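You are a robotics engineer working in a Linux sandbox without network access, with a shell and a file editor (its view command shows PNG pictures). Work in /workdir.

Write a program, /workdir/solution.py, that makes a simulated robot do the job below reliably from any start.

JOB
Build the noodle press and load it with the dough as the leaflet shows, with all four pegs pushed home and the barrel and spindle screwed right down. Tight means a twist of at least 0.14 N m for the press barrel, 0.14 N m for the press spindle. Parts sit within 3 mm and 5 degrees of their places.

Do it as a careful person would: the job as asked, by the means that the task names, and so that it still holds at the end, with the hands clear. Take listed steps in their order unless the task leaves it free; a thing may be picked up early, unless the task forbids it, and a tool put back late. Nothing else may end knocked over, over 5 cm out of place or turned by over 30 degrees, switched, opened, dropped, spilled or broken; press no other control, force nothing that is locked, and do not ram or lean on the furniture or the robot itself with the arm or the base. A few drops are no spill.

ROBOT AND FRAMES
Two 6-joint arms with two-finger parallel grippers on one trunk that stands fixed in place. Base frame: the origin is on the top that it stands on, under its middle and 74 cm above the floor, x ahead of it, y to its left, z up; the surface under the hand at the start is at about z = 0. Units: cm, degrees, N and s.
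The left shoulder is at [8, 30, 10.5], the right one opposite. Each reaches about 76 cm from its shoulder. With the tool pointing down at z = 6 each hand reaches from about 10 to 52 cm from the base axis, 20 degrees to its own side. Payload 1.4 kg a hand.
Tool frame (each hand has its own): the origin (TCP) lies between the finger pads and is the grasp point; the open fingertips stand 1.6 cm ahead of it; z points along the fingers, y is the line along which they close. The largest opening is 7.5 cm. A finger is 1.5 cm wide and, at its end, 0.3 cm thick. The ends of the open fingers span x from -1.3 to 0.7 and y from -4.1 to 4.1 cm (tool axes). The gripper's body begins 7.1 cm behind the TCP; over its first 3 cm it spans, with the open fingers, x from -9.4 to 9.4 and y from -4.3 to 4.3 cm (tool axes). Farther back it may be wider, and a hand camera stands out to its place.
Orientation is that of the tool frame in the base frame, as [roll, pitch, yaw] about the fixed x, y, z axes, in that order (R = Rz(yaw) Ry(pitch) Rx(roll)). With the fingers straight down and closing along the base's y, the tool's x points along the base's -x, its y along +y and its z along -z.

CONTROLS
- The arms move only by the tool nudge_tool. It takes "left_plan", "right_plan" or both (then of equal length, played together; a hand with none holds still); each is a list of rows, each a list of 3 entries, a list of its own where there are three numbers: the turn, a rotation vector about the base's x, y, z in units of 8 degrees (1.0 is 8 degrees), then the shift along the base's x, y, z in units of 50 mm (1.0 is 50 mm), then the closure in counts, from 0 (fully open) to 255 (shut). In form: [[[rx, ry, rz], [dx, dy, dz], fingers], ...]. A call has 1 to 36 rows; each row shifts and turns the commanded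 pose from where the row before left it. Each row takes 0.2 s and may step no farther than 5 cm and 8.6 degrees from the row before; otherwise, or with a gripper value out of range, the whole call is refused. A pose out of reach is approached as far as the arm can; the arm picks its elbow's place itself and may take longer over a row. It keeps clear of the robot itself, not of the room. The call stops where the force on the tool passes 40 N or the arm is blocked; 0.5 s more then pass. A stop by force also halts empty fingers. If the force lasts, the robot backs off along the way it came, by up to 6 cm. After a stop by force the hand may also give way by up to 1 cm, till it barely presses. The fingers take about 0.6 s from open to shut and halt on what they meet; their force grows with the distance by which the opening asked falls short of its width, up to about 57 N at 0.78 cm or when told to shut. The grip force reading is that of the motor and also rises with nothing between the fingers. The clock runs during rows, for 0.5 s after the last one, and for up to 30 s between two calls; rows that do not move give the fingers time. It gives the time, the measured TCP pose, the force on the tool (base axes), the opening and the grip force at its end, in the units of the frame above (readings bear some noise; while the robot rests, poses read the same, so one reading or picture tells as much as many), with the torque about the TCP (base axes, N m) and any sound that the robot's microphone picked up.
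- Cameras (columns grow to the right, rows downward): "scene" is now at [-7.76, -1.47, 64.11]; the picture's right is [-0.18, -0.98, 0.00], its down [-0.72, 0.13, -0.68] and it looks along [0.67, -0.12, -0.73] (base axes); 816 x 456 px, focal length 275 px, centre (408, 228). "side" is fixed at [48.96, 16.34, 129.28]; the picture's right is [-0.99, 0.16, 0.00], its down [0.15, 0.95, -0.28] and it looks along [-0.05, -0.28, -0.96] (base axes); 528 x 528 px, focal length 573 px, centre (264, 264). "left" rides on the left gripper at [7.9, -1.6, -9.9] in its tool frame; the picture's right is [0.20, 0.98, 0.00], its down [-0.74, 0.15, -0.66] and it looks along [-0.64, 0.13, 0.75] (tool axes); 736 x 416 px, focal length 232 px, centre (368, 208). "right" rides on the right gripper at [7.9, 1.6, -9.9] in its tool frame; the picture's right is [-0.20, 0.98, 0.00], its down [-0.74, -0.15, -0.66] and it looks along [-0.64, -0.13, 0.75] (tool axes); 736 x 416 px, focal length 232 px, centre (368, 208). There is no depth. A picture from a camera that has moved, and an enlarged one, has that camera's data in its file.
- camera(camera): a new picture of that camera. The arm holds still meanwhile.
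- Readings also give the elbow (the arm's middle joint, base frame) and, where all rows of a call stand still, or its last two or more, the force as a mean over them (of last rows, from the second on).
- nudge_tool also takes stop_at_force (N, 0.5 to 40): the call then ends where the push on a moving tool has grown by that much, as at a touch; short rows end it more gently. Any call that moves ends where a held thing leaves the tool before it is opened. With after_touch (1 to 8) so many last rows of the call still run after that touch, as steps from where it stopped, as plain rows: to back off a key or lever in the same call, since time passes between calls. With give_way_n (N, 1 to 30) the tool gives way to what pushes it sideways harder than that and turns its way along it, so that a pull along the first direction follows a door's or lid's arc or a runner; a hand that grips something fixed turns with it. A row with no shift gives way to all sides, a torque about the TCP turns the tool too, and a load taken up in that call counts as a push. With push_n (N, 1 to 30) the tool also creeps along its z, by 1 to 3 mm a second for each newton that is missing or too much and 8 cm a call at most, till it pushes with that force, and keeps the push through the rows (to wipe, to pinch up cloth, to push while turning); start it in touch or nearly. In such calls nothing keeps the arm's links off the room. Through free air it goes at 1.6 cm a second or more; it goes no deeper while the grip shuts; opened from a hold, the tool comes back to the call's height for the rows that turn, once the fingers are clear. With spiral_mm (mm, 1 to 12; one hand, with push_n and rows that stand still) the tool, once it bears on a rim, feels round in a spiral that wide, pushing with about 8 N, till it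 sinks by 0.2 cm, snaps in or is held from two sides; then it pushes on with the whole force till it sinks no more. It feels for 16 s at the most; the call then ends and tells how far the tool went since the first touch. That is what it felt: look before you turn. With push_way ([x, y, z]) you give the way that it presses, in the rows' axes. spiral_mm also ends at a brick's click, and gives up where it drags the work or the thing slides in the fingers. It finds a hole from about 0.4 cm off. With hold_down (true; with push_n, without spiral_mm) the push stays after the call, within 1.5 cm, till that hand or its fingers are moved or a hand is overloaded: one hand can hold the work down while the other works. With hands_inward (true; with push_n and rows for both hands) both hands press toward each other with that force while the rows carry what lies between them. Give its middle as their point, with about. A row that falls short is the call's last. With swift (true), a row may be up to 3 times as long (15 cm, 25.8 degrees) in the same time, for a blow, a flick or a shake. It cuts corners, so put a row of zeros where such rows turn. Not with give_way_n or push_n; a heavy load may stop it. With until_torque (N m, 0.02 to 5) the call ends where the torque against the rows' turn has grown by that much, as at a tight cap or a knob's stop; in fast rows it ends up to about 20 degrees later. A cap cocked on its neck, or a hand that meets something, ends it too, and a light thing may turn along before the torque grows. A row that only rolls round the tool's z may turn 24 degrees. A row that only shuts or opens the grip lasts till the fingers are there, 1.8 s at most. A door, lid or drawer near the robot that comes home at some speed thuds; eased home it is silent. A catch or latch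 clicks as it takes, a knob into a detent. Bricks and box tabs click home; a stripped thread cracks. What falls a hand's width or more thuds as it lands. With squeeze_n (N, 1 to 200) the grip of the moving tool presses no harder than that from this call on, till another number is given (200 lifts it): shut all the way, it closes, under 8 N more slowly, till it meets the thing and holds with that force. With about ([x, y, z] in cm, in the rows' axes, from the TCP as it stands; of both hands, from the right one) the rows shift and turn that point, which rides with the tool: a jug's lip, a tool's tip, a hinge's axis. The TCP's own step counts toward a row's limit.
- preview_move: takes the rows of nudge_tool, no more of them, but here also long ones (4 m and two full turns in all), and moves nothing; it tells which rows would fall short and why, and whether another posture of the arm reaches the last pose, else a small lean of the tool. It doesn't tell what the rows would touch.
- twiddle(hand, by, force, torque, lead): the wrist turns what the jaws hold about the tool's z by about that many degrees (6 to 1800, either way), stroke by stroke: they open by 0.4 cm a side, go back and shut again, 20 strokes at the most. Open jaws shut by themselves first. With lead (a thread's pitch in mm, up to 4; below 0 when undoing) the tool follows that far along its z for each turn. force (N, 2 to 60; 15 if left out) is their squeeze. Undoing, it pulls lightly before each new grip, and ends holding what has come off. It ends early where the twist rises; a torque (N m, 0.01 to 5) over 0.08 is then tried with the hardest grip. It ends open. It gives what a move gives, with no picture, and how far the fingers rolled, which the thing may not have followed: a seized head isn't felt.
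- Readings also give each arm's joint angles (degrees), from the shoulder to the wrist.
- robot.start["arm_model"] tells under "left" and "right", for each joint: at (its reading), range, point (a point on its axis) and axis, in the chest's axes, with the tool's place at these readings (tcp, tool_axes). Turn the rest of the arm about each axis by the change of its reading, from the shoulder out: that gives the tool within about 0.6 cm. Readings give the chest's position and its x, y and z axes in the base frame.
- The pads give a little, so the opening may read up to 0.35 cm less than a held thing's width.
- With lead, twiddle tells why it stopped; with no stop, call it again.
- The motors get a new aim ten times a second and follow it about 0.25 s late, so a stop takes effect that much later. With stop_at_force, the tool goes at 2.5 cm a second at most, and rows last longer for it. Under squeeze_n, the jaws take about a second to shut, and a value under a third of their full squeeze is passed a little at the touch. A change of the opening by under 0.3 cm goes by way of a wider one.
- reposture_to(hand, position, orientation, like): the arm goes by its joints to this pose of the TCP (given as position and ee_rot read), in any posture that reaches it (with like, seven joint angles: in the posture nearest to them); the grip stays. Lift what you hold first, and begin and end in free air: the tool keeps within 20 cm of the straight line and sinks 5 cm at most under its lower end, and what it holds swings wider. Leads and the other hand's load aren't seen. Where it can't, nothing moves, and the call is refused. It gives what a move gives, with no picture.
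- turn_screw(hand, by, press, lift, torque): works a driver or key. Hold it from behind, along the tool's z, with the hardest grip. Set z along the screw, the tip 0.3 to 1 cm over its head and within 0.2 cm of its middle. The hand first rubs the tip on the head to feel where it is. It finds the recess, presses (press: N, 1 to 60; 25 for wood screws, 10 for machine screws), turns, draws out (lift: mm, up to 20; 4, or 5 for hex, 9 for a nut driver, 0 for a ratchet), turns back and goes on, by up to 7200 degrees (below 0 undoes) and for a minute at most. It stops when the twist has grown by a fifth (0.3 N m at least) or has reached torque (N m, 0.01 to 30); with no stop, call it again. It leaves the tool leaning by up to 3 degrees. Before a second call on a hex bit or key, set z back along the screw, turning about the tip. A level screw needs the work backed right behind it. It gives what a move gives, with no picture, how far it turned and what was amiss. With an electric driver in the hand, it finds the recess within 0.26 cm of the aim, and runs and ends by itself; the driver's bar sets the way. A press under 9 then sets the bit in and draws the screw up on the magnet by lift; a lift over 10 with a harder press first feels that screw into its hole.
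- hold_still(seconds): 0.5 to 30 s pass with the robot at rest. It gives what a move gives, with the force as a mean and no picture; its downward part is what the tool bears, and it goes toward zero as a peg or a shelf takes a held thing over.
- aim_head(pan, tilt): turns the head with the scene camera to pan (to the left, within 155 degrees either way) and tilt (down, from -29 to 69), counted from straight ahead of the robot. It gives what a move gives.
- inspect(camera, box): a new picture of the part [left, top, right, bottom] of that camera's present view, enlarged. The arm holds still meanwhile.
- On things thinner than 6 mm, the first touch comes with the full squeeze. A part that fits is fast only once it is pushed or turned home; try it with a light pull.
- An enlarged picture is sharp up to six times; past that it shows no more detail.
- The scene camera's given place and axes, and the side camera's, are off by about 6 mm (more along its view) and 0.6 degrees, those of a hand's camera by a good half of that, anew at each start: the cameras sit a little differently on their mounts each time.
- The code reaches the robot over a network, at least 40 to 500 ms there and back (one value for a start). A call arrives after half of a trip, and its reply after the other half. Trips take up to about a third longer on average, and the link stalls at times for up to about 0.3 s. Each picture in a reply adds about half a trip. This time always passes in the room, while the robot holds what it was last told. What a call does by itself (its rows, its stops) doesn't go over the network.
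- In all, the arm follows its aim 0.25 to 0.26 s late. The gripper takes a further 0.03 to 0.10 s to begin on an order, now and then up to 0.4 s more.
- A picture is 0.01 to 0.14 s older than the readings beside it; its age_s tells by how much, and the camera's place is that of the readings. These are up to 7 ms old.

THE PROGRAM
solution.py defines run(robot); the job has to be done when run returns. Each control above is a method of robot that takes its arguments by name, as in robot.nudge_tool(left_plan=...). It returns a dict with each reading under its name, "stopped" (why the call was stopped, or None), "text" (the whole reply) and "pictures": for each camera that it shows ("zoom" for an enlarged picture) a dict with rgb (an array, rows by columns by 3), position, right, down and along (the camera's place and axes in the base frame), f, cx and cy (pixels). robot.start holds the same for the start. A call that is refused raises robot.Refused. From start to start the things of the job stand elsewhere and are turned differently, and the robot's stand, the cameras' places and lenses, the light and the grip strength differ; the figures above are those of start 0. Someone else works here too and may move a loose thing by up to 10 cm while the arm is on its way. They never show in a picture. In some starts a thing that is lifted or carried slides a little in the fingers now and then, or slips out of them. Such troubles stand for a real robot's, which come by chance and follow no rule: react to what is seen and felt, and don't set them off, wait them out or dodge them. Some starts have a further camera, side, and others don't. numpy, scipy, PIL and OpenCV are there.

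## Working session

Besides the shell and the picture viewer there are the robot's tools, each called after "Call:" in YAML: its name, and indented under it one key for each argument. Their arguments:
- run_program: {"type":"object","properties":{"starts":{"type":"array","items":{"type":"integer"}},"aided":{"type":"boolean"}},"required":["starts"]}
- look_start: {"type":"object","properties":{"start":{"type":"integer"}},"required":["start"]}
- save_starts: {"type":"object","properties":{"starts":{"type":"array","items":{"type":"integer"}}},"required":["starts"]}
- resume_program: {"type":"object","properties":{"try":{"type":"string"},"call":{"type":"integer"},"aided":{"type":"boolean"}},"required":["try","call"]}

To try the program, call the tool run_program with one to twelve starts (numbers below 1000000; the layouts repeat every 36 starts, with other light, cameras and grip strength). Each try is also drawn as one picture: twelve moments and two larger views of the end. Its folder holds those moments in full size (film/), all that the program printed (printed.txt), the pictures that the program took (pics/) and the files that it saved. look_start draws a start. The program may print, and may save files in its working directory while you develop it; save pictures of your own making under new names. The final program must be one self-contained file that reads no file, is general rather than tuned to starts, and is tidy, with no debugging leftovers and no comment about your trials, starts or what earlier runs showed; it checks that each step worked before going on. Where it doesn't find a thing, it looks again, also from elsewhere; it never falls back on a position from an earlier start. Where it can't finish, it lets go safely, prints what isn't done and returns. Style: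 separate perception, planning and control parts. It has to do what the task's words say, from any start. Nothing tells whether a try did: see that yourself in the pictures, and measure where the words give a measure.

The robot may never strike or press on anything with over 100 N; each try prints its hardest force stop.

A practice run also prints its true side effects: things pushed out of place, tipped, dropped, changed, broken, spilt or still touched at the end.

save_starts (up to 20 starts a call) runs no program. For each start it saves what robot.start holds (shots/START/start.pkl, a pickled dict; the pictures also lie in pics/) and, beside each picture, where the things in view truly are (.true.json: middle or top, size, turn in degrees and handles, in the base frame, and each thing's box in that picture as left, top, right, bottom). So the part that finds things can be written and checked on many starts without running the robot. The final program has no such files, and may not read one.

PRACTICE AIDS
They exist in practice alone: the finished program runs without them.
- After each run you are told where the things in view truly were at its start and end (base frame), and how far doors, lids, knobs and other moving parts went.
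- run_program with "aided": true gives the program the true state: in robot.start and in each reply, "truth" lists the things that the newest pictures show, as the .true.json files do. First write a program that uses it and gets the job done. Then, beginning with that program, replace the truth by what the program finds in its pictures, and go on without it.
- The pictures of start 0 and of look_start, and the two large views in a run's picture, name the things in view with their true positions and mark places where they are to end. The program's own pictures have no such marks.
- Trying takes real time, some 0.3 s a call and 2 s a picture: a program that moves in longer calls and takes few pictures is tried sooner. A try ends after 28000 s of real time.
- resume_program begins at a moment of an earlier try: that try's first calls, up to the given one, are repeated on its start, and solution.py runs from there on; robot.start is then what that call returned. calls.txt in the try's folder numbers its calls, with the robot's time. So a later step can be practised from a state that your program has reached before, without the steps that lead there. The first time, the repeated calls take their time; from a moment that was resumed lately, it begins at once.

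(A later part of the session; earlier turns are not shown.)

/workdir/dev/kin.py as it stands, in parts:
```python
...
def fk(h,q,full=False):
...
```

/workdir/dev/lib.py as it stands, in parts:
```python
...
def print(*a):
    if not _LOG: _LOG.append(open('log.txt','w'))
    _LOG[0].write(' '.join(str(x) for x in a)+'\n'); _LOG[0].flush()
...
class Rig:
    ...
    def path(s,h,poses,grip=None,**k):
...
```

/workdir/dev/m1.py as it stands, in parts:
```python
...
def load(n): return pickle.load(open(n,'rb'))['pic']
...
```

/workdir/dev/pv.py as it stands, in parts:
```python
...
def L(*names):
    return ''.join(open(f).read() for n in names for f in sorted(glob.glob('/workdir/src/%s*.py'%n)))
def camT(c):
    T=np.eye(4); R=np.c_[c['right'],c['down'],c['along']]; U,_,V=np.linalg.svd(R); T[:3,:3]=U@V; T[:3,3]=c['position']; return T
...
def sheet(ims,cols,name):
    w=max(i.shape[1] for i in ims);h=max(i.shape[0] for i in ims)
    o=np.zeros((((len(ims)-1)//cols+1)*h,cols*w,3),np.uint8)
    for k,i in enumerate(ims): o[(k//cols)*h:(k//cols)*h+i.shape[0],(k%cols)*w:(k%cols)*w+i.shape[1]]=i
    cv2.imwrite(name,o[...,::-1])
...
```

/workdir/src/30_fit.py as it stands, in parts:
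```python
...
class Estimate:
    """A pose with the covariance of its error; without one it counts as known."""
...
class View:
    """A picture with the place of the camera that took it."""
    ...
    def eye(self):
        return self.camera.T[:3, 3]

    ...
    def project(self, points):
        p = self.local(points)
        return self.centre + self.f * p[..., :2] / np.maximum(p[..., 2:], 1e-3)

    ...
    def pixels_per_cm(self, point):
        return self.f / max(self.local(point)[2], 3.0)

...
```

```bash
cd /workdir; mkdir -p old; cp src/25_parts.py old/25_parts.py; cp src/20_shapes.py old/; cp src/30_fit.py old/
cat > src/10_geometry.py <<'EOF'
"""Builds the noodle press of the leaflet and loads it with the dough.

The file has these parts: geometry, models, perception, planning, control, and the job.
Units are cm, degrees and N; a pose is a 4 x 4 matrix in the robot's base frame.
"""
import itertools
from collections import namedtuple

import cv2
import numpy as np
from scipy.spatial import ConvexHull
from scipy.spatial.transform import Rotation

# ======================================================================
# Geometry
# ======================================================================

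RAD = np.pi / 180
UP = np.array([0.0, 0.0, 1.0])
ORIGIN = np.eye(4)


def _turn_about(axis, degrees):
    i, j = (axis + 1) % 3, (axis + 2) % 3
    angle = np.asarray(degrees, float) * RAD
    T = np.zeros(angle.shape + (4, 4))
    T[..., axis, axis] = T[..., 3, 3] = 1
    T[..., i, i] = T[..., j, j] = np.cos(angle)
    T[..., j, i] = np.sin(angle)
    T[..., i, j] = -T[..., j, i]
    return T


def rot_x(degrees):
    return _turn_about(0, degrees)


def rot_y(degrees):
    return _turn_about(1, degrees)


def rot_z(degrees):
    return _turn_about(2, degrees)


def shift(x, y=None, z=None):
    """The pose that only shifts: by three numbers, a vector, or an array of vectors."""
    vector = np.asarray(x if y is None else (x, y, z), float)
    T = np.tile(ORIGIN, vector.shape[:-1] + (1, 1))
    T[..., :3, 3] = vector
    return T


def inverse(T):
    out = np.zeros_like(T)
    out[..., :3, :3] = T[..., :3, :3].swapaxes(-1, -2)
    out[..., :3, 3:] = -out[..., :3, :3] @ T[..., :3, 3:]
    out[..., 3, 3] = 1
    return out


def apply(T, points):
    """Points carried by a pose, or by each of many poses."""
    turned = np.asarray(points, float) @ T[..., :3, :3].swapaxes(-1, -2)
    return turned + (T[:3, 3] if T.ndim == 2 else T[..., None, :3, 3])


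def unit(v):
    v = np.asarray(v, float)
    return v / np.maximum(np.linalg.norm(v, axis=-1, keepdims=True), 1e-9)


def length(v):
    return float(np.linalg.norm(v))


def wrap(degrees, period=360.0):
    return (degrees + period / 2) % period - period / 2


def azimuth(v):
    return float(np.arctan2(v[1], v[0]) / RAD)


def yaw_of(T):
    return azimuth(T[:3, 0])


def angle_between(a, b):
    return float(np.arccos(np.clip(unit(a) @ unit(b), -1, 1)) / RAD)


def tilt_of(T):
    return angle_between(T[:3, 2], UP)


def level(T):
    """The pose with the same origin and heading, standing upright."""
    return shift(T[:3, 3]) @ rot_z(yaw_of(T))


def moved(T, step):
    """T turned about its origin by step[:3] (radians) and shifted by step[3:]; either may be many."""
    step = np.asarray(step, float)
    turn = Rotation.from_rotvec(step[..., :3].copy()).as_matrix() @ T[..., :3, :3]
    out = shift(T[..., :3, 3] + step[..., 3:])
    out[..., :3, :3] = turn
    return out


def step_between(A, B):
    """The step that moves pose A to pose B."""
    turn = Rotation.from_matrix(B[..., :3, :3] @ A[..., :3, :3].swapaxes(-1, -2)).as_rotvec()
    return np.concatenate([turn, B[..., :3, 3] - A[..., :3, 3]], -1)


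def distance_between(A, B):
    """How far two poses lie apart: cm and degrees."""
    step = step_between(A, B)
    return length(step[3:]), length(step[:3]) / RAD


def straight(A, B, spacing=1.0):
    """Poses on the straight way from A to B, without A; three degrees count as one cm."""
    move, turn = distance_between(A, B)
    count = int(max(move, turn / 3) / spacing) + 1
    return moved(A, np.outer(np.arange(1, count + 1) / count, step_between(A, B)))


def turned_about(point, axis, degrees):
    """The motion, or motions, that turn the world about an axis through a point."""
    turn = np.multiply.outer(np.asarray(degrees, float) * RAD, np.r_[unit(axis), 0, 0, 0])
    return moved(shift(point), turn) @ shift(-np.asarray(point, float))


def spread(turn, move):
    """Covariance of a step from standard deviations in degrees and cm."""
    return np.diag(np.r_[np.broadcast_to(turn, 3) * RAD, np.broadcast_to(move, 3)] ** 2)


def along(corners, spacing):
    """Points on a chain of straight lines, no farther apart than spacing."""
    corners = np.asarray(corners, float)
    pieces = [np.linspace(a, b, int(length((b - a)[:3]) / spacing) + 1, endpoint=False)
              for a, b in zip(corners, corners[1:])]
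    return np.concatenate(pieces + [corners[-1:]])
EOF
cat > src/20_shapes.py <<'EOF'


# ======================================================================
# Models: shapes
# ======================================================================

def rectangle(hx, hy, z, x=0.0, y=0.0):
    return np.array([[x - hx, y - hy, z], [x + hx, y - hy, z], [x + hx, y + hy, z], [x - hx, y + hy, z]])


class Shape:
    """A rigid thing: convex solids, and the edges that a camera sees on it."""

    def __init__(self, spacing=0.3):
        self.spacing = spacing
        self.corners = []          # vertices of each convex solid
        self.planes = []           # its faces as rows (normal, offset)
        self.points = np.zeros((0, 3))
        self.tangents = np.zeros((0, 3))
        self.weights = np.zeros(0)
        self.cones = []            # (frame, r0, z0, r1, z1): their outlines depend on the view

    def solid(self, corners):
        corners = np.asarray(corners, float)
        self.corners.append(corners)
        self.planes.append(np.unique(np.round(ConvexHull(corners).equations, 5), axis=0))
        return self

    def block(self, low, high):
        return self.solid(list(itertools.product(*zip(low, high))))

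    def _stack(self, rims, heights):
        """One solid for each run of rims between two steps."""
        cuts = [0] + [k + 1 for k in range(len(rims) - 1) if heights[k + 1] == heights[k]] + [len(rims)]
        for a, b in zip(cuts, cuts[1:]):
            self.solid(np.concatenate(rims[a:b]))

    def mark(self, points, tangents, weight):
        points = np.asarray(points, float)
        self.points = np.r_[self.points, points]
        self.tangents = np.r_[self.tangents, np.broadcast_to(tangents, points.shape)]
        self.weights = np.r_[self.weights, np.full(len(points), weight)]

    def line(self, a, b, weight=1.0):
        a, b = np.asarray(a, float), np.asarray(b, float)
        if length(b - a) > 0.2:
            count = int(np.ceil(np.clip(length(b - a) / self.spacing, 1, 30)))
            self.mark(a + np.outer((np.arange(count) + 0.5) / count, b - a), unit(b - a), weight)

    def loop(self, corners, weight=1.0):
        for a, b in zip(corners, np.roll(corners, -1, axis=0)):
            self.line(a, b, weight)

    def ring(self, radius, z, weight=1.0, frame=ORIGIN):
        count = int(np.clip(2 * np.pi * radius / self.spacing, 16, 80))
        angle = np.arange(count) * 2 * np.pi / count
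        c, s = np.cos(angle), np.sin(angle)
        self.mark(apply(frame, np.c_[radius * c, radius * s, np.full(count, z)]),
                  np.c_[-s, c, 0 * c] @ frame[:3, :3].T, weight)

    def loft(self, sections, frame=ORIGIN, weight=1.0):
        """A square bar from sections (z, half width along x, half width along y)."""
        rims = [apply(frame, rectangle(hx, hy, z)) for z, hx, hy in sections]
        for k, rim in enumerate(rims):
            near = [sections[n] for n in (k - 1, k + 1) if 0 <= n < len(sections)]
            for side in range(4):
                across = 2 if side % 2 == 0 else 1
                flush = len(near) == 2 and all(n[across] == sections[k][across] for n in near)
                if not flush:
                    self.line(rim[side], rim[(side + 1) % 4], weight * (1.0 if len(near) == 1 else 0.4))
        for lower, upper in zip(rims, rims[1:]):
            for a, b in zip(lower, upper):
                self.line(a, b, weight)
        self._stack(rims, [section[0] for section in sections])
        return self

    def lathe(self, profile, frame=ORIGIN):
        """A turned body from profile points (radius, z, weight of the ring there)."""
        circle = rot_z(np.arange(16) * 22.5)[:, :3, 0]
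        for radius, z, weight in profile:
            if weight:
                self.ring(radius, z, weight, frame)
        for (r0, z0, _), (r1, z1, _) in zip(profile, profile[1:]):
            if z1 - z0 > 0.35:
                self.cones.append((frame, r0, z0, r1, z1))
        self._stack([apply(frame, circle * r + UP * z) for r, z, _ in profile], [p[1] for p in profile])
        return self

    def edges(self, eye):
        """Points, tangents and weights of the edges and outlines for an eye in the shape's frame."""
        points, tangents, weights = [self.points], [self.tangents], [self.weights]
        for frame, r0, z0, r1, z1 in self.cones:
            e = apply(inverse(frame), eye)
            cosine = (r0 + (r1 - r0) / (z1 - z0) * (e[2] - z0)) / max(length(e[:2]), 1e-6)
            if abs(cosine) < 0.98:
                count = int(np.ceil(np.hypot(z1 - z0, r1 - r0) / self.spacing))
                for side in (-1, 1):
                    angle = np.arctan2(e[1], e[0]) + side * np.arccos(cosine)
                    out = np.array([np.cos(angle), np.sin(angle), 0])
                    a, b = apply(frame, [out * r0 + UP * z0, out * r1 + UP * z1])
                    points.append(a + np.outer((np.arange(count) + 0.5) / count, b - a))
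                    tangents.append(np.tile(unit(b - a), (count, 1)))
                    weights.append(np.ones(count))
        return np.concatenate(points), np.concatenate(tangents), np.concatenate(weights)

    def hides(self, eye, points, grow=-0.02):
        """Which points lie behind the shape for this eye; all in the shape's frame."""
        hidden = np.zeros(len(points), bool)
        for planes in self.planes:
            start = planes[:, :3] @ eye + planes[:, 3] - grow
            rate = (points - eye) @ planes[:, :3].T
            with np.errstate(divide='ignore', invalid='ignore'):
                cross = -start / rate
            enter = np.where(rate < 0, cross, 0).max(1)
            leave = np.where(rate >= 0, cross, 1).min(1)
            hidden |= np.maximum(enter, 0) < np.minimum(leave, 1)
        return hidden

    def distance(self, points):
        """How far points lie outside the shape, at least."""
        return np.min([(points @ planes[:, :3].T + planes[:, 3]).max(-1) for planes in self.planes], 0)

    def vertices(self):
        return np.concatenate(self.corners)

    def middle(self):
        vertices = self.vertices()
        return (vertices.min(0) + vertices.max(0)) / 2

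    def skin(self, spacing):
        """Evenly spread points on the edges and faces, to test the shape against others."""
        pool = [self.vertices(), self.points, self.core(400, 1.0)]
        kept = []
        for point in np.concatenate(pool):
            if not kept or np.linalg.norm(np.array(kept) - point, axis=1).min() > spacing:
                kept.append(point)
        return np.array(kept)

    def core(self, count, size=0.75):
        """Points inside the solids, each shrunk to this size."""
        random = np.random.default_rng(0)
        areas = np.array([ConvexHull(corners).area for corners in self.corners])
        points = []
        for corners, share in zip(self.corners, areas / areas.sum()):
            a, b = corners[random.integers(len(corners), size=(2, int(count * share) + 1))]
            mixed = a + (b - a) * random.random((len(a), 1))
            points.append(corners.mean(0) + size * (mixed - corners.mean(0)))
        return np.concatenate(points)
EOF
cat > src/22_hand.py <<'EOF'


# ======================================================================
# Models: the hand and the arm
# ======================================================================

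OPEN = 7.5
FINGER_FRONT = [(0.65, 1.55, 0.3), (0.6, -1.2, 0.8), (0.6, -5.2, 2.45), (0.6, -6.2, 2.5)]    # x, z, thickness
FINGER_BACK = [(-0.45, 1.55, 0.3), (-1.4, 0.5, 0.4), (-3.0, -1.25, 0.7), (-6.0, -3.6, 1.6), (-9.4, -4.8, 2.4)]


def finger_outline():
    """The edges of the open fingers that their own camera sees against the background."""
    shape = Shape(0.17)
    for side in (-1, 1):
        for chain in ([(0.594, 0.405, 1.0), (0.623, 0.785, -1.216), (0.597, 2.461, -5.2)],
                      [(-1.4, 0.009, 0.515), (-3.0, 0.106, -1.253), (-5.0, 0.252, -3.5)]):
            points = (np.array(chain) + [0, OPEN / 2, 0]) * [1, side, 1]
            for a, b in zip(points, points[1:]):
                shape.line(a, b)
        shape.mark([[0.703, side * (OPEN / 2 + 0.214), 1.39]], [0, 1, 0], 4.0)
    shape.corners.append(shape.points)
    return shape


def hand_shape(opening):
    """The hand's bulk, as far as it hides things from cameras."""
    shape = Shape().block((-9.5, -4.4, -8.2), (0.8, 4.4, -6.2)).block((-7.6, -3.2, -20), (-1.2, 3.2, -8.2))
    for side in (-1, 1):
        for outline in (FINGER_FRONT[:2] + FINGER_BACK[:3], FINGER_FRONT[1:] + FINGER_BACK[2:]):
            shape.solid([(x, side * (opening / 2 + t * k), z) for x, z, t in outline for k in (0, 1)])
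    return shape


def _finger_balls():
    """Balls (x, y, z, radius) on the edges of the finger on the side of +y, with the hand shut."""
    chains = [along([(x, k * t, z) for x, z, t in edge], spacing)
              for edge, spacing in ((FINGER_FRONT, 1.0), (FINGER_BACK, 1.1)) for k in (0, 1)]
    chains.append(along([(0.6, 2.5, -6), (-9.4, 2.5, -6)], 1.5))
    chains.append(along([(-1.0, 0.75, -1.0), (-3.0, 1.7, -3.6), (-5.0, 2.3, -5.0)], 1.3))
    points = np.concatenate(chains)
    return np.c_[points, np.zeros(len(points))]


FINGER_BALLS = _finger_balls()
PALM_BALLS = np.concatenate([
    along([(0, -3.6, -7.2, 1), (0, 3.6, -7.2, 1), (-8.7, 3.6, -7.2, 1), (-8.7, -3.6, -7.2, 1),
           (-1.5, -3.6, -7.2, 1)], 2),
    along([(-4.4, 0, -10, 3.3), (-4.4, 0, -17, 3.3)], 2.5), [(-8, 0, -9.2, 2)]])
LINK_BALLS = {      # by the joint that carries them
    1: along([(0, 0, 8, 4.3), (-1, 0, 26.4, 5.2)], 5),
    2: along([(-5, 0, 1, 4.8), (-6, 0, 12, 3.9), (-6, 0, 24.5, 3.9)], 4),
    3: np.array([(0, 0, 3.5, 4.0), (0, 0, 7.4, 3.8), (-4.5, 0, 7.4, 3.9), (-7.5, 0, 7.4, 3.9)])}


def camera_balls(place):
    """Balls round a hand camera at this place in the tool frame, and round its stalk."""
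    centre = np.asarray(place) + [0.7, 0, -0.8]
    return np.r_[along([(0, 0, -11.8, 0.9), np.r_[centre + [-1.5, 0, -0.3], 0.9]], 2), [np.r_[centre, 1.7]]]


class Linkage:
    """One arm's six joints, as its motors read them."""
    LOW = np.array([-148.0, -88, 2, -88, 2, -118])
    HIGH = np.array([173.0, 118, 175, 88, 178, 118])
    UPPER_ARM, FOREARM, WRIST = 26.4, np.array([-6, 0, 24.5]), 7.4
    TOOL = np.array([4.4, 0, 16.62])
    CROOK = np.arctan2(6, 24.5) / RAD

    def __init__(self, side):
        self.sign = 1 if side == 'left' else -1
        self.foot = np.array([6, 30 * self.sign, 10.5])

    def frames(self, q):
        """The frame behind each joint, and the tool's, for one posture or many."""
        q, s = np.asarray(q, float), self.sign
        frames = [shift(self.foot) @ rot_z(-s * q[..., 0])]
        for link in (shift(2, 0, 0) @ rot_y(q[..., 1]), shift(0, 0, self.UPPER_ARM) @ rot_y(q[..., 2]),
                     shift(self.FOREARM) @ rot_y(q[..., 3]), shift(0, 0, self.WRIST) @ rot_x(s * (90 - q[..., 4])),
                     rot_z(-s * q[..., 5]), shift(self.TOOL)):
            frames.append(frames[-1] @ link)
        return frames

    def tool(self, q):
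        return self.frames(q)[-1]

    def axes(self, q):
        """Direction and a point of each joint's axis, and the tool's pose."""
        frames = self.frames(q)
        picks = zip(frames, (2, 1, 1, 1, 0, 2), (-self.sign, 1, 1, 1, -self.sign, -self.sign))
        directions = np.stack([sign * frame[..., :3, column] for frame, column, sign in picks], -2)
        return directions, np.stack([frame[..., :3, 3] for frame in frames[:6]], -2), frames[6]

    def solve(self, T):
        """Joint angles for tool poses; not numbers where the arm is too short."""
        wrist = T[..., :3, 3] - T[..., :3, :3] @ self.TOOL - self.foot
        heading = np.arctan2(wrist[..., 1], wrist[..., 0]) / RAD
        M = rot_z(-heading) @ T
        swing = np.arcsin(np.clip(-M[..., 1, 2], -1, 1)) / RAD
        pitch = (np.arctan2(M[..., 0, 2], M[..., 2, 2]) / RAD + 60) % 360 - 60
        N = rot_x(-swing) @ rot_y(-pitch) @ M
        roll = np.arctan2(N[..., 1, 0], N[..., 0, 0]) / RAD
        out = np.hypot(wrist[..., 0], wrist[..., 1]) - 2 - self.WRIST * np.sin(pitch * RAD)
        up = wrist[..., 2] - self.WRIST * np.cos(pitch * RAD)
        a, b = self.UPPER_ARM, length(self.FOREARM)
        with np.errstate(invalid='ignore'):
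            bend = np.arccos((out ** 2 + up ** 2 - a * a - b * b) / (2 * a * b))
        shoulder = (np.arctan2(out, up) - np.arctan2(b * np.sin(bend), a + b * np.cos(bend))) / RAD
        elbow = bend / RAD + self.CROOK
        return np.stack([-self.sign * heading, shoulder, elbow, pitch - shoulder - elbow,
                         90 - self.sign * swing, -self.sign * roll], -1)

    def margin(self, q):
        """Degrees left to the nearest limit or singular posture."""
        lean = np.cumsum(q[..., 1:4], -1) * RAD
        out = (2 + self.UPPER_ARM * np.sin(lean[..., 0]) + self.WRIST * np.sin(lean[..., 2])
               + length(self.FOREARM) * np.sin(lean[..., 1] - self.CROOK * RAD))
        free = np.minimum(q - self.LOW, self.HIGH - q).min(-1)
        free = np.min([free, q[..., 2] - self.CROOK - 10, 2 * (out - 9), 84 - abs(q[..., 4] - 90)], 0)
        return np.nan_to_num(free, nan=-99.0)

    def gravity(self, q, load):
        """About the torque (N m) of the arm's weight and of a load (N) at each joint."""
        directions, points, tool = self.axes(q)
        tip = tool[..., :3, 3]
        weights = [(1, points[..., 1:3, :].mean(-2), 12.8), (2, points[..., 2:4, :].mean(-2), 9.8),
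                   (3, points[..., 3:5, :].mean(-2), 4.4), (4, points[..., 4, :], 3.9),
                   (5, tip - 9 * tool[..., :3, 2], 6.4), (5, tip, load)]
        torque = np.zeros(points.shape[:-1])
        for joint, centre, weight in weights:
            lever = np.cross(centre[..., None, :] - points, -UP * weight) / 100
            torque[..., :joint + 1] += np.sum(lever * directions, -1)[..., :joint + 1]
        return torque
EOF
cat > src/25_parts.py <<'EOF'


# ======================================================================
# Models: the parts of the press, where they go, and what else is on the table
# ======================================================================

Grip = namedtuple('Grip', 'pose width cost')


def hand_at(point, heading, tilt, pad=(0.1, 0.9)):
    """The tool, leaning toward heading by tilt and closing level, with this spot (x, z) of its pads at point."""
    return shift(point) @ rot_z(heading) @ rot_y(180 - tilt) @ shift(-pad[0], 0, -pad[1])


def tips_at(x, floor, heading, tilt):
    """Like hand_at, above the point (x, 0), with the fingertips reaching down to floor."""
    T = hand_at((x, 0, 0), heading, tilt)
    lowest = apply(T, [(x, 0, z) for x, z, _ in (FINGER_FRONT[0], FINGER_BACK[0])])[:, 2].min()
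    return shift(0, 0, floor - lowest) @ T


class Kind:
    """A sort of thing. period is its symmetry about z in degrees, 0 if it is round."""

    def __init__(self, name, shape, colour, period, grips=(), lying=(), weight=0.0, squeeze=200.0):
        self.name, self.shape, self.colour, self.period = name, shape, colour, period
        self.weight, self.squeeze = weight, squeeze
        self.grips = list(grips)
        self.turns = rot_z(np.arange(0, 360, period or 15))
        self.rests = [ORIGIN] + [self.laid(turn) for turn in lying]
        self.skin = shape.skin(max(0.9, np.ptp(shape.vertices(), axis=0).max() / 14))
        self.core = shape.core(30)

    def laid(self, turn):
        """The thing turned so, with its lowest point on a surface and its middle over the origin."""
        middle = apply(turn, self.shape.middle())
        return shift(-middle[0], -middle[1], -apply(turn, self.shape.vertices())[:, 2].min()) @ turn


POST_X = 8.0
BASE_TOP, TENON = 2.7, 2.0
BED_Z, BEAM_Z, POST_TOP = 8.8, 21.4, 26.0
BED_TOP, BEAM_TOP = BED_Z + 1.7, BEAM_Z + 2.0
COLLAR_TOP = BED_Z + 2.57
DIE_Z = COLLAR_TOP - 0.54
DOUGH_Z = DIE_Z + 1.5
PLUNGER_Z = DOUGH_Z + 2.8
BARREL_TOP = BED_TOP + 6.2


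def board(half_width, height, slot):
    shape = Shape(0.5).loft([(0, 11.5, half_width), (height, 11.5, half_width)])
    for side in (-1, 1):
        shape.loop(rectangle(0.86, slot, height, side * POST_X), 1.6)
    shape.spacing = 0.3
    return shape


def make_base():
    shape = board(5.5, BASE_TOP, 1.56).lathe([(3.5, BASE_TOP, 0.2), (3.5, 3.2, 0.25)])
    grips = [Grip(tips_at(0, BASE_TOP + 0.05, heading, tilt), 7.0, tilt / 60)
             for heading in range(0, 180, 15) for tilt in (0, 15, 30, 42)]
    return Kind('base', shape, 'red wood', 180, grips, weight=4.5)


def make_post():
    shape = Shape(0.4).loft([(0, 0.5, 1.2), (0.4, 0.8, 1.5), (TENON, 0.8, 1.5), (TENON, 0.8, 2.79), (8.1, 0.8, 2.79),
                             (8.1, 0.8, 1.8), (20.2, 0.8, 1.8), (20.7, 0.8, 1.5), (20.7, 0.8, 1.2), (24.8, 0.8, 1.2),
                             (25.3, 0.5, 0.9)])
    for x, z in itertools.product((-0.8, 0.8), (9.86, 22.68)):
        shape.loop([(x, -0.54, z), (x, 0.54, z), (x, 0.54, z + 1.1), (x, -0.54, z + 1.1)], 1.6)
    grips = [Grip(hand_at((0, 0, z), 90, tilt, (0, -0.3)), 1.6, abs(tilt - 60) / 60 + abs(z - 12.5) / 10)
             for z in (12.5, 16) for tilt in (50, 62, 75, 90)]
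    grips += [Grip(hand_at((0, 0, 12.5), 0, tilt, (0.2, 1.1)), 3.6, 2 + abs(tilt - 75) / 60)
              for tilt in (55, 70, 90, 110)]
    return Kind('post', shape, 'pale wood', 180, grips, [rot_y(90)], weight=1.0)


def make_bowl():
    shape = Shape(0.35).lathe([(2.95, 0, 1), (4.73, 2.24, 0.15), (5.0, 4.4, 1.6)])
    wall = shift(4.8, 0, 3.6) @ rot_y(7) @ shift(0, 0, -3.6)
    grips = [Grip(wall @ tips_at(0, 2.8, heading, tilt), 0.3, abs(tilt) / 40)
             for heading in (-90, 90) for tilt in (0, 15, 30, 42)]
    return Kind('bowl', shape, 'steel', 0, grips, weight=0.8, squeeze=30)


def make_bed():
    shape = board(2.8, 1.7, 1.88).lathe([(1.95, 1.7, 0.8), (1.95, 2.57, 1.5)])
    shape.ring(1.6, 2.57, 1.5)
    grips = [Grip(tips_at(0, 1.78, heading, tilt), 3.9, abs(heading - 90) / 90)
             for heading in range(0, 180, 15) for tilt in (0, 20, 35, 41, 47)]
    return Kind('bed', shape, 'red wood', 180, grips, weight=1.5)


def make_beam():
    shape = board(2.1, 2.0, 1.27)
    shape.ring(1.4, 2.0, 1.5)
    shape.ring(0.75, 2.0, 1.5)
    grips = [Grip(tips_at(x, 0.35, 0, tilt), 4.2, abs(x) / 3)
             for x in (0, -2.5) for tilt in (-15, 0, 20, 35, 41, 46)]
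    return Kind('beam', shape, 'red wood', 180, grips, [rot_x(90)], weight=1.4)


def make_peg():
    shape = Shape(0.2).loft([(0.03, 0.77, 0.77), (1.77, 0.77, 0.77)], shift(-1.6, 0, 0), 0.25)
    shape.loft([(-0.83, 0.46, 0.47), (1.7, 0.46, 0.47), (2.4, 0.26, 0.26)], shift(0, 0, 0.46) @ rot_y(90), 0.25)
    grips = [Grip(tips_at(-1.7, 0.25, 0, tilt), 1.6, 0) for tilt in (-15, 0, 20, 35, 41, 46)]
    grips += [Grip(tips_at(-1.6, 0.25, 180, tilt), 1.6, 0.3) for tilt in (-15, 0, 20, 35)]
    return Kind('peg', shape, 'dark wood', 360, grips, [rot_x(90), rot_x(-90), rot_x(180)], weight=0.1)


def make_die():
    shape = Shape(0.2).lathe([(1.38, 0, 0.4), (1.57, 0.2, 0.4), (1.57, 0.54, 0), (1.95, 0.54, 1), (1.95, 1.35, 0.4),
                              (1.8, 1.5, 0.6)])
    grips = [Grip(tips_at(0, 0.65, 0, tilt), 3.9, abs(tilt - 15) / 40) for tilt in (0, 15, 30, 42)]
    return Kind('die', shape, 'brass', 0, grips, [rot_y(180)], weight=1.0, squeeze=30)


def make_barrel():
    shape = Shape(0.25).lathe([(2.4, 0, 1), (2.4, 6.2, 1)])
    shape.ring(2.15, 6.2, 1.5)
    grips = [Grip(tips_at(0, 3.4, 0, tilt), 4.8, abs(tilt - 35) / 40) for tilt in (0, 20, 35, 45, 55)]
    return Kind('barrel', shape, 'brass', 0, grips, [rot_y(90), rot_y(180)], weight=2.4, squeeze=30)


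def make_dough():
    shape = Shape(0.2).lathe([(1.49, 0, 0.3), (1.8, 0.3, 0.6), (1.8, 2.5, 0.6), (1.49, 2.8, 0.6)])
    grips = [Grip(tips_at(0, 1.3, 0, tilt), 3.6, abs(tilt - 25) / 40) for tilt in (0, 20, 32, 45)]
    return Kind('dough', shape, 'white', 0, grips, [rot_y(90)], weight=0.3, squeeze=3.5)


def make_plunger():
    shape = Shape(0.2).lathe([(1.72, 0, 0.3), (1.9, 0.18, 0.6), (1.9, 1.4, 1), (1.0, 1.4, 0.4), (1.0, 4.6, 0.4),
                              (0.8, 4.8, 0.4)])
    grips = [Grip(tips_at(0, 2.6, 0, tilt), 2.0, abs(tilt - 25) / 40) for tilt in (0, 20, 32, 45, 55)]
    return Kind('plunger', shape, 'pale wood', 0, grips, [rot_y(105), rot_y(180)], weight=0.2, squeeze=25)


def make_spindle():
    shape = Shape(0.25).lathe([(0.65, 0, 1), (0.65, 5.5, 0), (1.5, 5.5, 1), (1.5, 7.5, 0.5), (1.3, 7.7, 0.6)])
    for side in (-1, 1):
        shape.lathe([(0.4, 1.45, 0.4), (0.4, 3.0, 1)], shift(0, 0, 6.6) @ rot_y(90 * side))
    grips = [Grip(tips_at(0, 5.6, heading, tilt), 3.0, abs(heading) / 40)
             for heading in (-20, 0, 20) for tilt in (0, 20, 38, 46, 54)]
    grips += [Grip(hand_at((0, 0, 3.0), 90, tilt), 1.3, 2) for tilt in (70, 85, 100)]
    return Kind('spindle', shape, 'brass', 180, grips, [rot_x(90)], weight=2.0)


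TRAY_FLOOR, TRAY_RIM = 0.5, 1.2


def make_tray(name):
    """A tray with its block; the leaflet stands behind the one for the fittings."""
    shape = Shape(1.0).block((-13, -17, 0), (13, 17, TRAY_FLOOR))
    for side in (-1, 1):
        shape.block((12.3 * side, -17, 0), (13 * side, 17, TRAY_RIM))
        shape.block((-13, 16.3 * side, 0), (13, 17 * side, TRAY_RIM))
        shape.line((13 * side, -15, TRAY_RIM), (13 * side, 15, TRAY_RIM))
        shape.line((-11, 17 * side, TRAY_RIM), (11, 17 * side, TRAY_RIM))
    shape.spacing = 0.6
    if name == 'frame tray':
        shape.loft([(TRAY_FLOOR, 8, 3), (2.6, 8, 3)], shift(0, 11, 0), 0.5)
    else:
        shape.loft([(TRAY_FLOOR, 2.2, 2.2), (3.1, 2.2, 2.2)], shift(7.5, 10.7, 0), 0.5)
    return Kind(name, shape, 'tray wood', 360)


BASE, POST, BOWL, BED, BEAM, PEG = make_base(), make_post(), make_bowl(), make_bed(), make_beam(), make_peg()
DIE, BARREL, DOUGH, PLUNGER, SPINDLE = make_die(), make_barrel(), make_dough(), make_plunger(), make_spindle()
FRAME_TRAY, FITTINGS_TRAY = make_tray('frame tray'), make_tray('fittings tray')
KIT = {BASE: 1, BED: 1, BEAM: 1, POST: 2, BOWL: 1, BARREL: 1, DIE: 1, SPINDLE: 1, DOUGH: 1, PLUNGER: 1, PEG: 4}

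# A seat is a part's place in the base's frame; the part comes from the direction entry,
# meets the press when it is travel cm away, and stays in the hand till it is drop cm away.
Seat = namedtuple('Seat', 'name kind pose entry travel drop')


def seat_from_above(name, kind, x, z, meets, drop=0.0):
    return Seat(name, kind, shift(x, 0, z), UP, meets - z, drop)


def peg_seat(name, side, z, drop):
    pose = shift(side * POST_X, 0, z) @ rot_z(90 + 90 * side)
    return Seat(name, PEG, pose, np.array([side, 0.0, 0.0]), 3.2, drop)


LEAFLET_ORDER = [
    seat_from_above('first post', POST, -POST_X, BASE_TOP - TENON, BASE_TOP),
    seat_from_above('second post', POST, POST_X, BASE_TOP - TENON, BASE_TOP),
    seat_from_above('bowl', BOWL, 0, BASE_TOP, BASE_TOP + 0.5),
    seat_from_above('bed', BED, 0, BED_Z, POST_TOP),
    peg_seat('first lower peg', -1, BED_TOP, 2.3),
    peg_seat('second lower peg', 1, BED_TOP, 2.3),
    seat_from_above('die', DIE, 0, DIE_Z, COLLAR_TOP),
    seat_from_above('barrel', BARREL, 0, BED_TOP, DOUGH_Z),
    seat_from_above('dough', DOUGH, 0, DOUGH_Z, BARREL_TOP, BARREL_TOP - DOUGH_Z - 1.1),
    seat_from_above('plunger', PLUNGER, 0, PLUNGER_Z, BARREL_TOP),
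    seat_from_above('beam', BEAM, 0, BEAM_Z, POST_TOP),
    peg_seat('first upper peg', -1, BEAM_TOP, 1.0),
    peg_seat('second upper peg', 1, BEAM_TOP, 1.0),
    seat_from_above('spindle', SPINDLE, 0, PLUNGER_Z + 4.8, BEAM_TOP, 2.5)]
EOF
cat > dev/t1.py <<'EOF'
exec(open('/workdir/dev/pv.py').read()); t0=time.time(); exec(L('10','20','22','25','30')); print(time.time()-t0,{k.name:len(k.skin) for k in KIT},len(FINGER_BALLS),len(PALM_BALLS))
sys.path.insert(0,'dev'); import kin
for h in ('left','right'):
    A=Linkage(h); q=np.array([[20,10,90,50,70,30.],[50,-20,110,20,130,-70]]); T=A.tool(q); print(A.solve(T).round(3),T[0,:3,3]-kin.fk(h,q[0])[0],A.margin(q),A.gravity(q,0).round(2))
ims=[]
for f in ('gy0','gx0','gxx255','gz0'):
    D=pickle.load(open('runs/008_start14/%s.pkl'%f,'rb')); v=View(D['pic'],Estimate(camT(D['pic']))); q=np.delete(D['read']['right_joint angles'],2)+[-.3,-.1,-.8,.6,-.15,-1.36]
    F=Linkage('right').frames(q); im=v.rgb.copy(); o=D['read']['right_opening']; f1=FINGER_BALLS+[0,o/2,0,0]
    for T,B in [(F[6],np.r_[f1,f1*[1,-1,1,1],PALM_BALLS,camera_balls([7.9,1.6,-9.9])])]+[(F[j],b) for j,b in LINK_BALLS.items()]:
        P=apply(T,B[:,:3])
        for p,u,r in zip(P,v.project(P),B[:,3]): cv2.circle(im,(int(u[0]),int(u[1])),max(1,int(r*v.pixels_per_cm(p))),(0,255,0),1,cv2.LINE_AA)
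    ims.append(im)
sheet(ims,2,'pics/a.png')
EOF
python dev/t1.py
```

```text
0.6565008163452148 {'base': 101, 'bed': 70, 'beam': 59, 'post': 48, 'bowl': 159, 'barrel': 96, 'die': 31, 'spindle': 45, 'dough': 36, 'plunger': 37, 'peg': 25} 64 23
[[ 20.  10.  90.  50.  70.  30.]
 [ 50. -20. 110.  20. 130. -70.]] [0. 0. 0.] [38.         30.84878722] [[ 0.    6.81  5.39  0.46  0.26 -0.14]
 [ 0.    3.04  5.83  1.03 -0.18  0.27]]
[[ 20.  10.  90.  50.  70.  30.]
 [ 50. -20. 110.  20. 130. -70.]] [0. 0. 0.] [38.         30.84878722] [[ 0.    6.81  5.39  0.46  0.26 -0.14]
 [ 0.    3.04  5.83  1.03 -0.18  0.27]]
```

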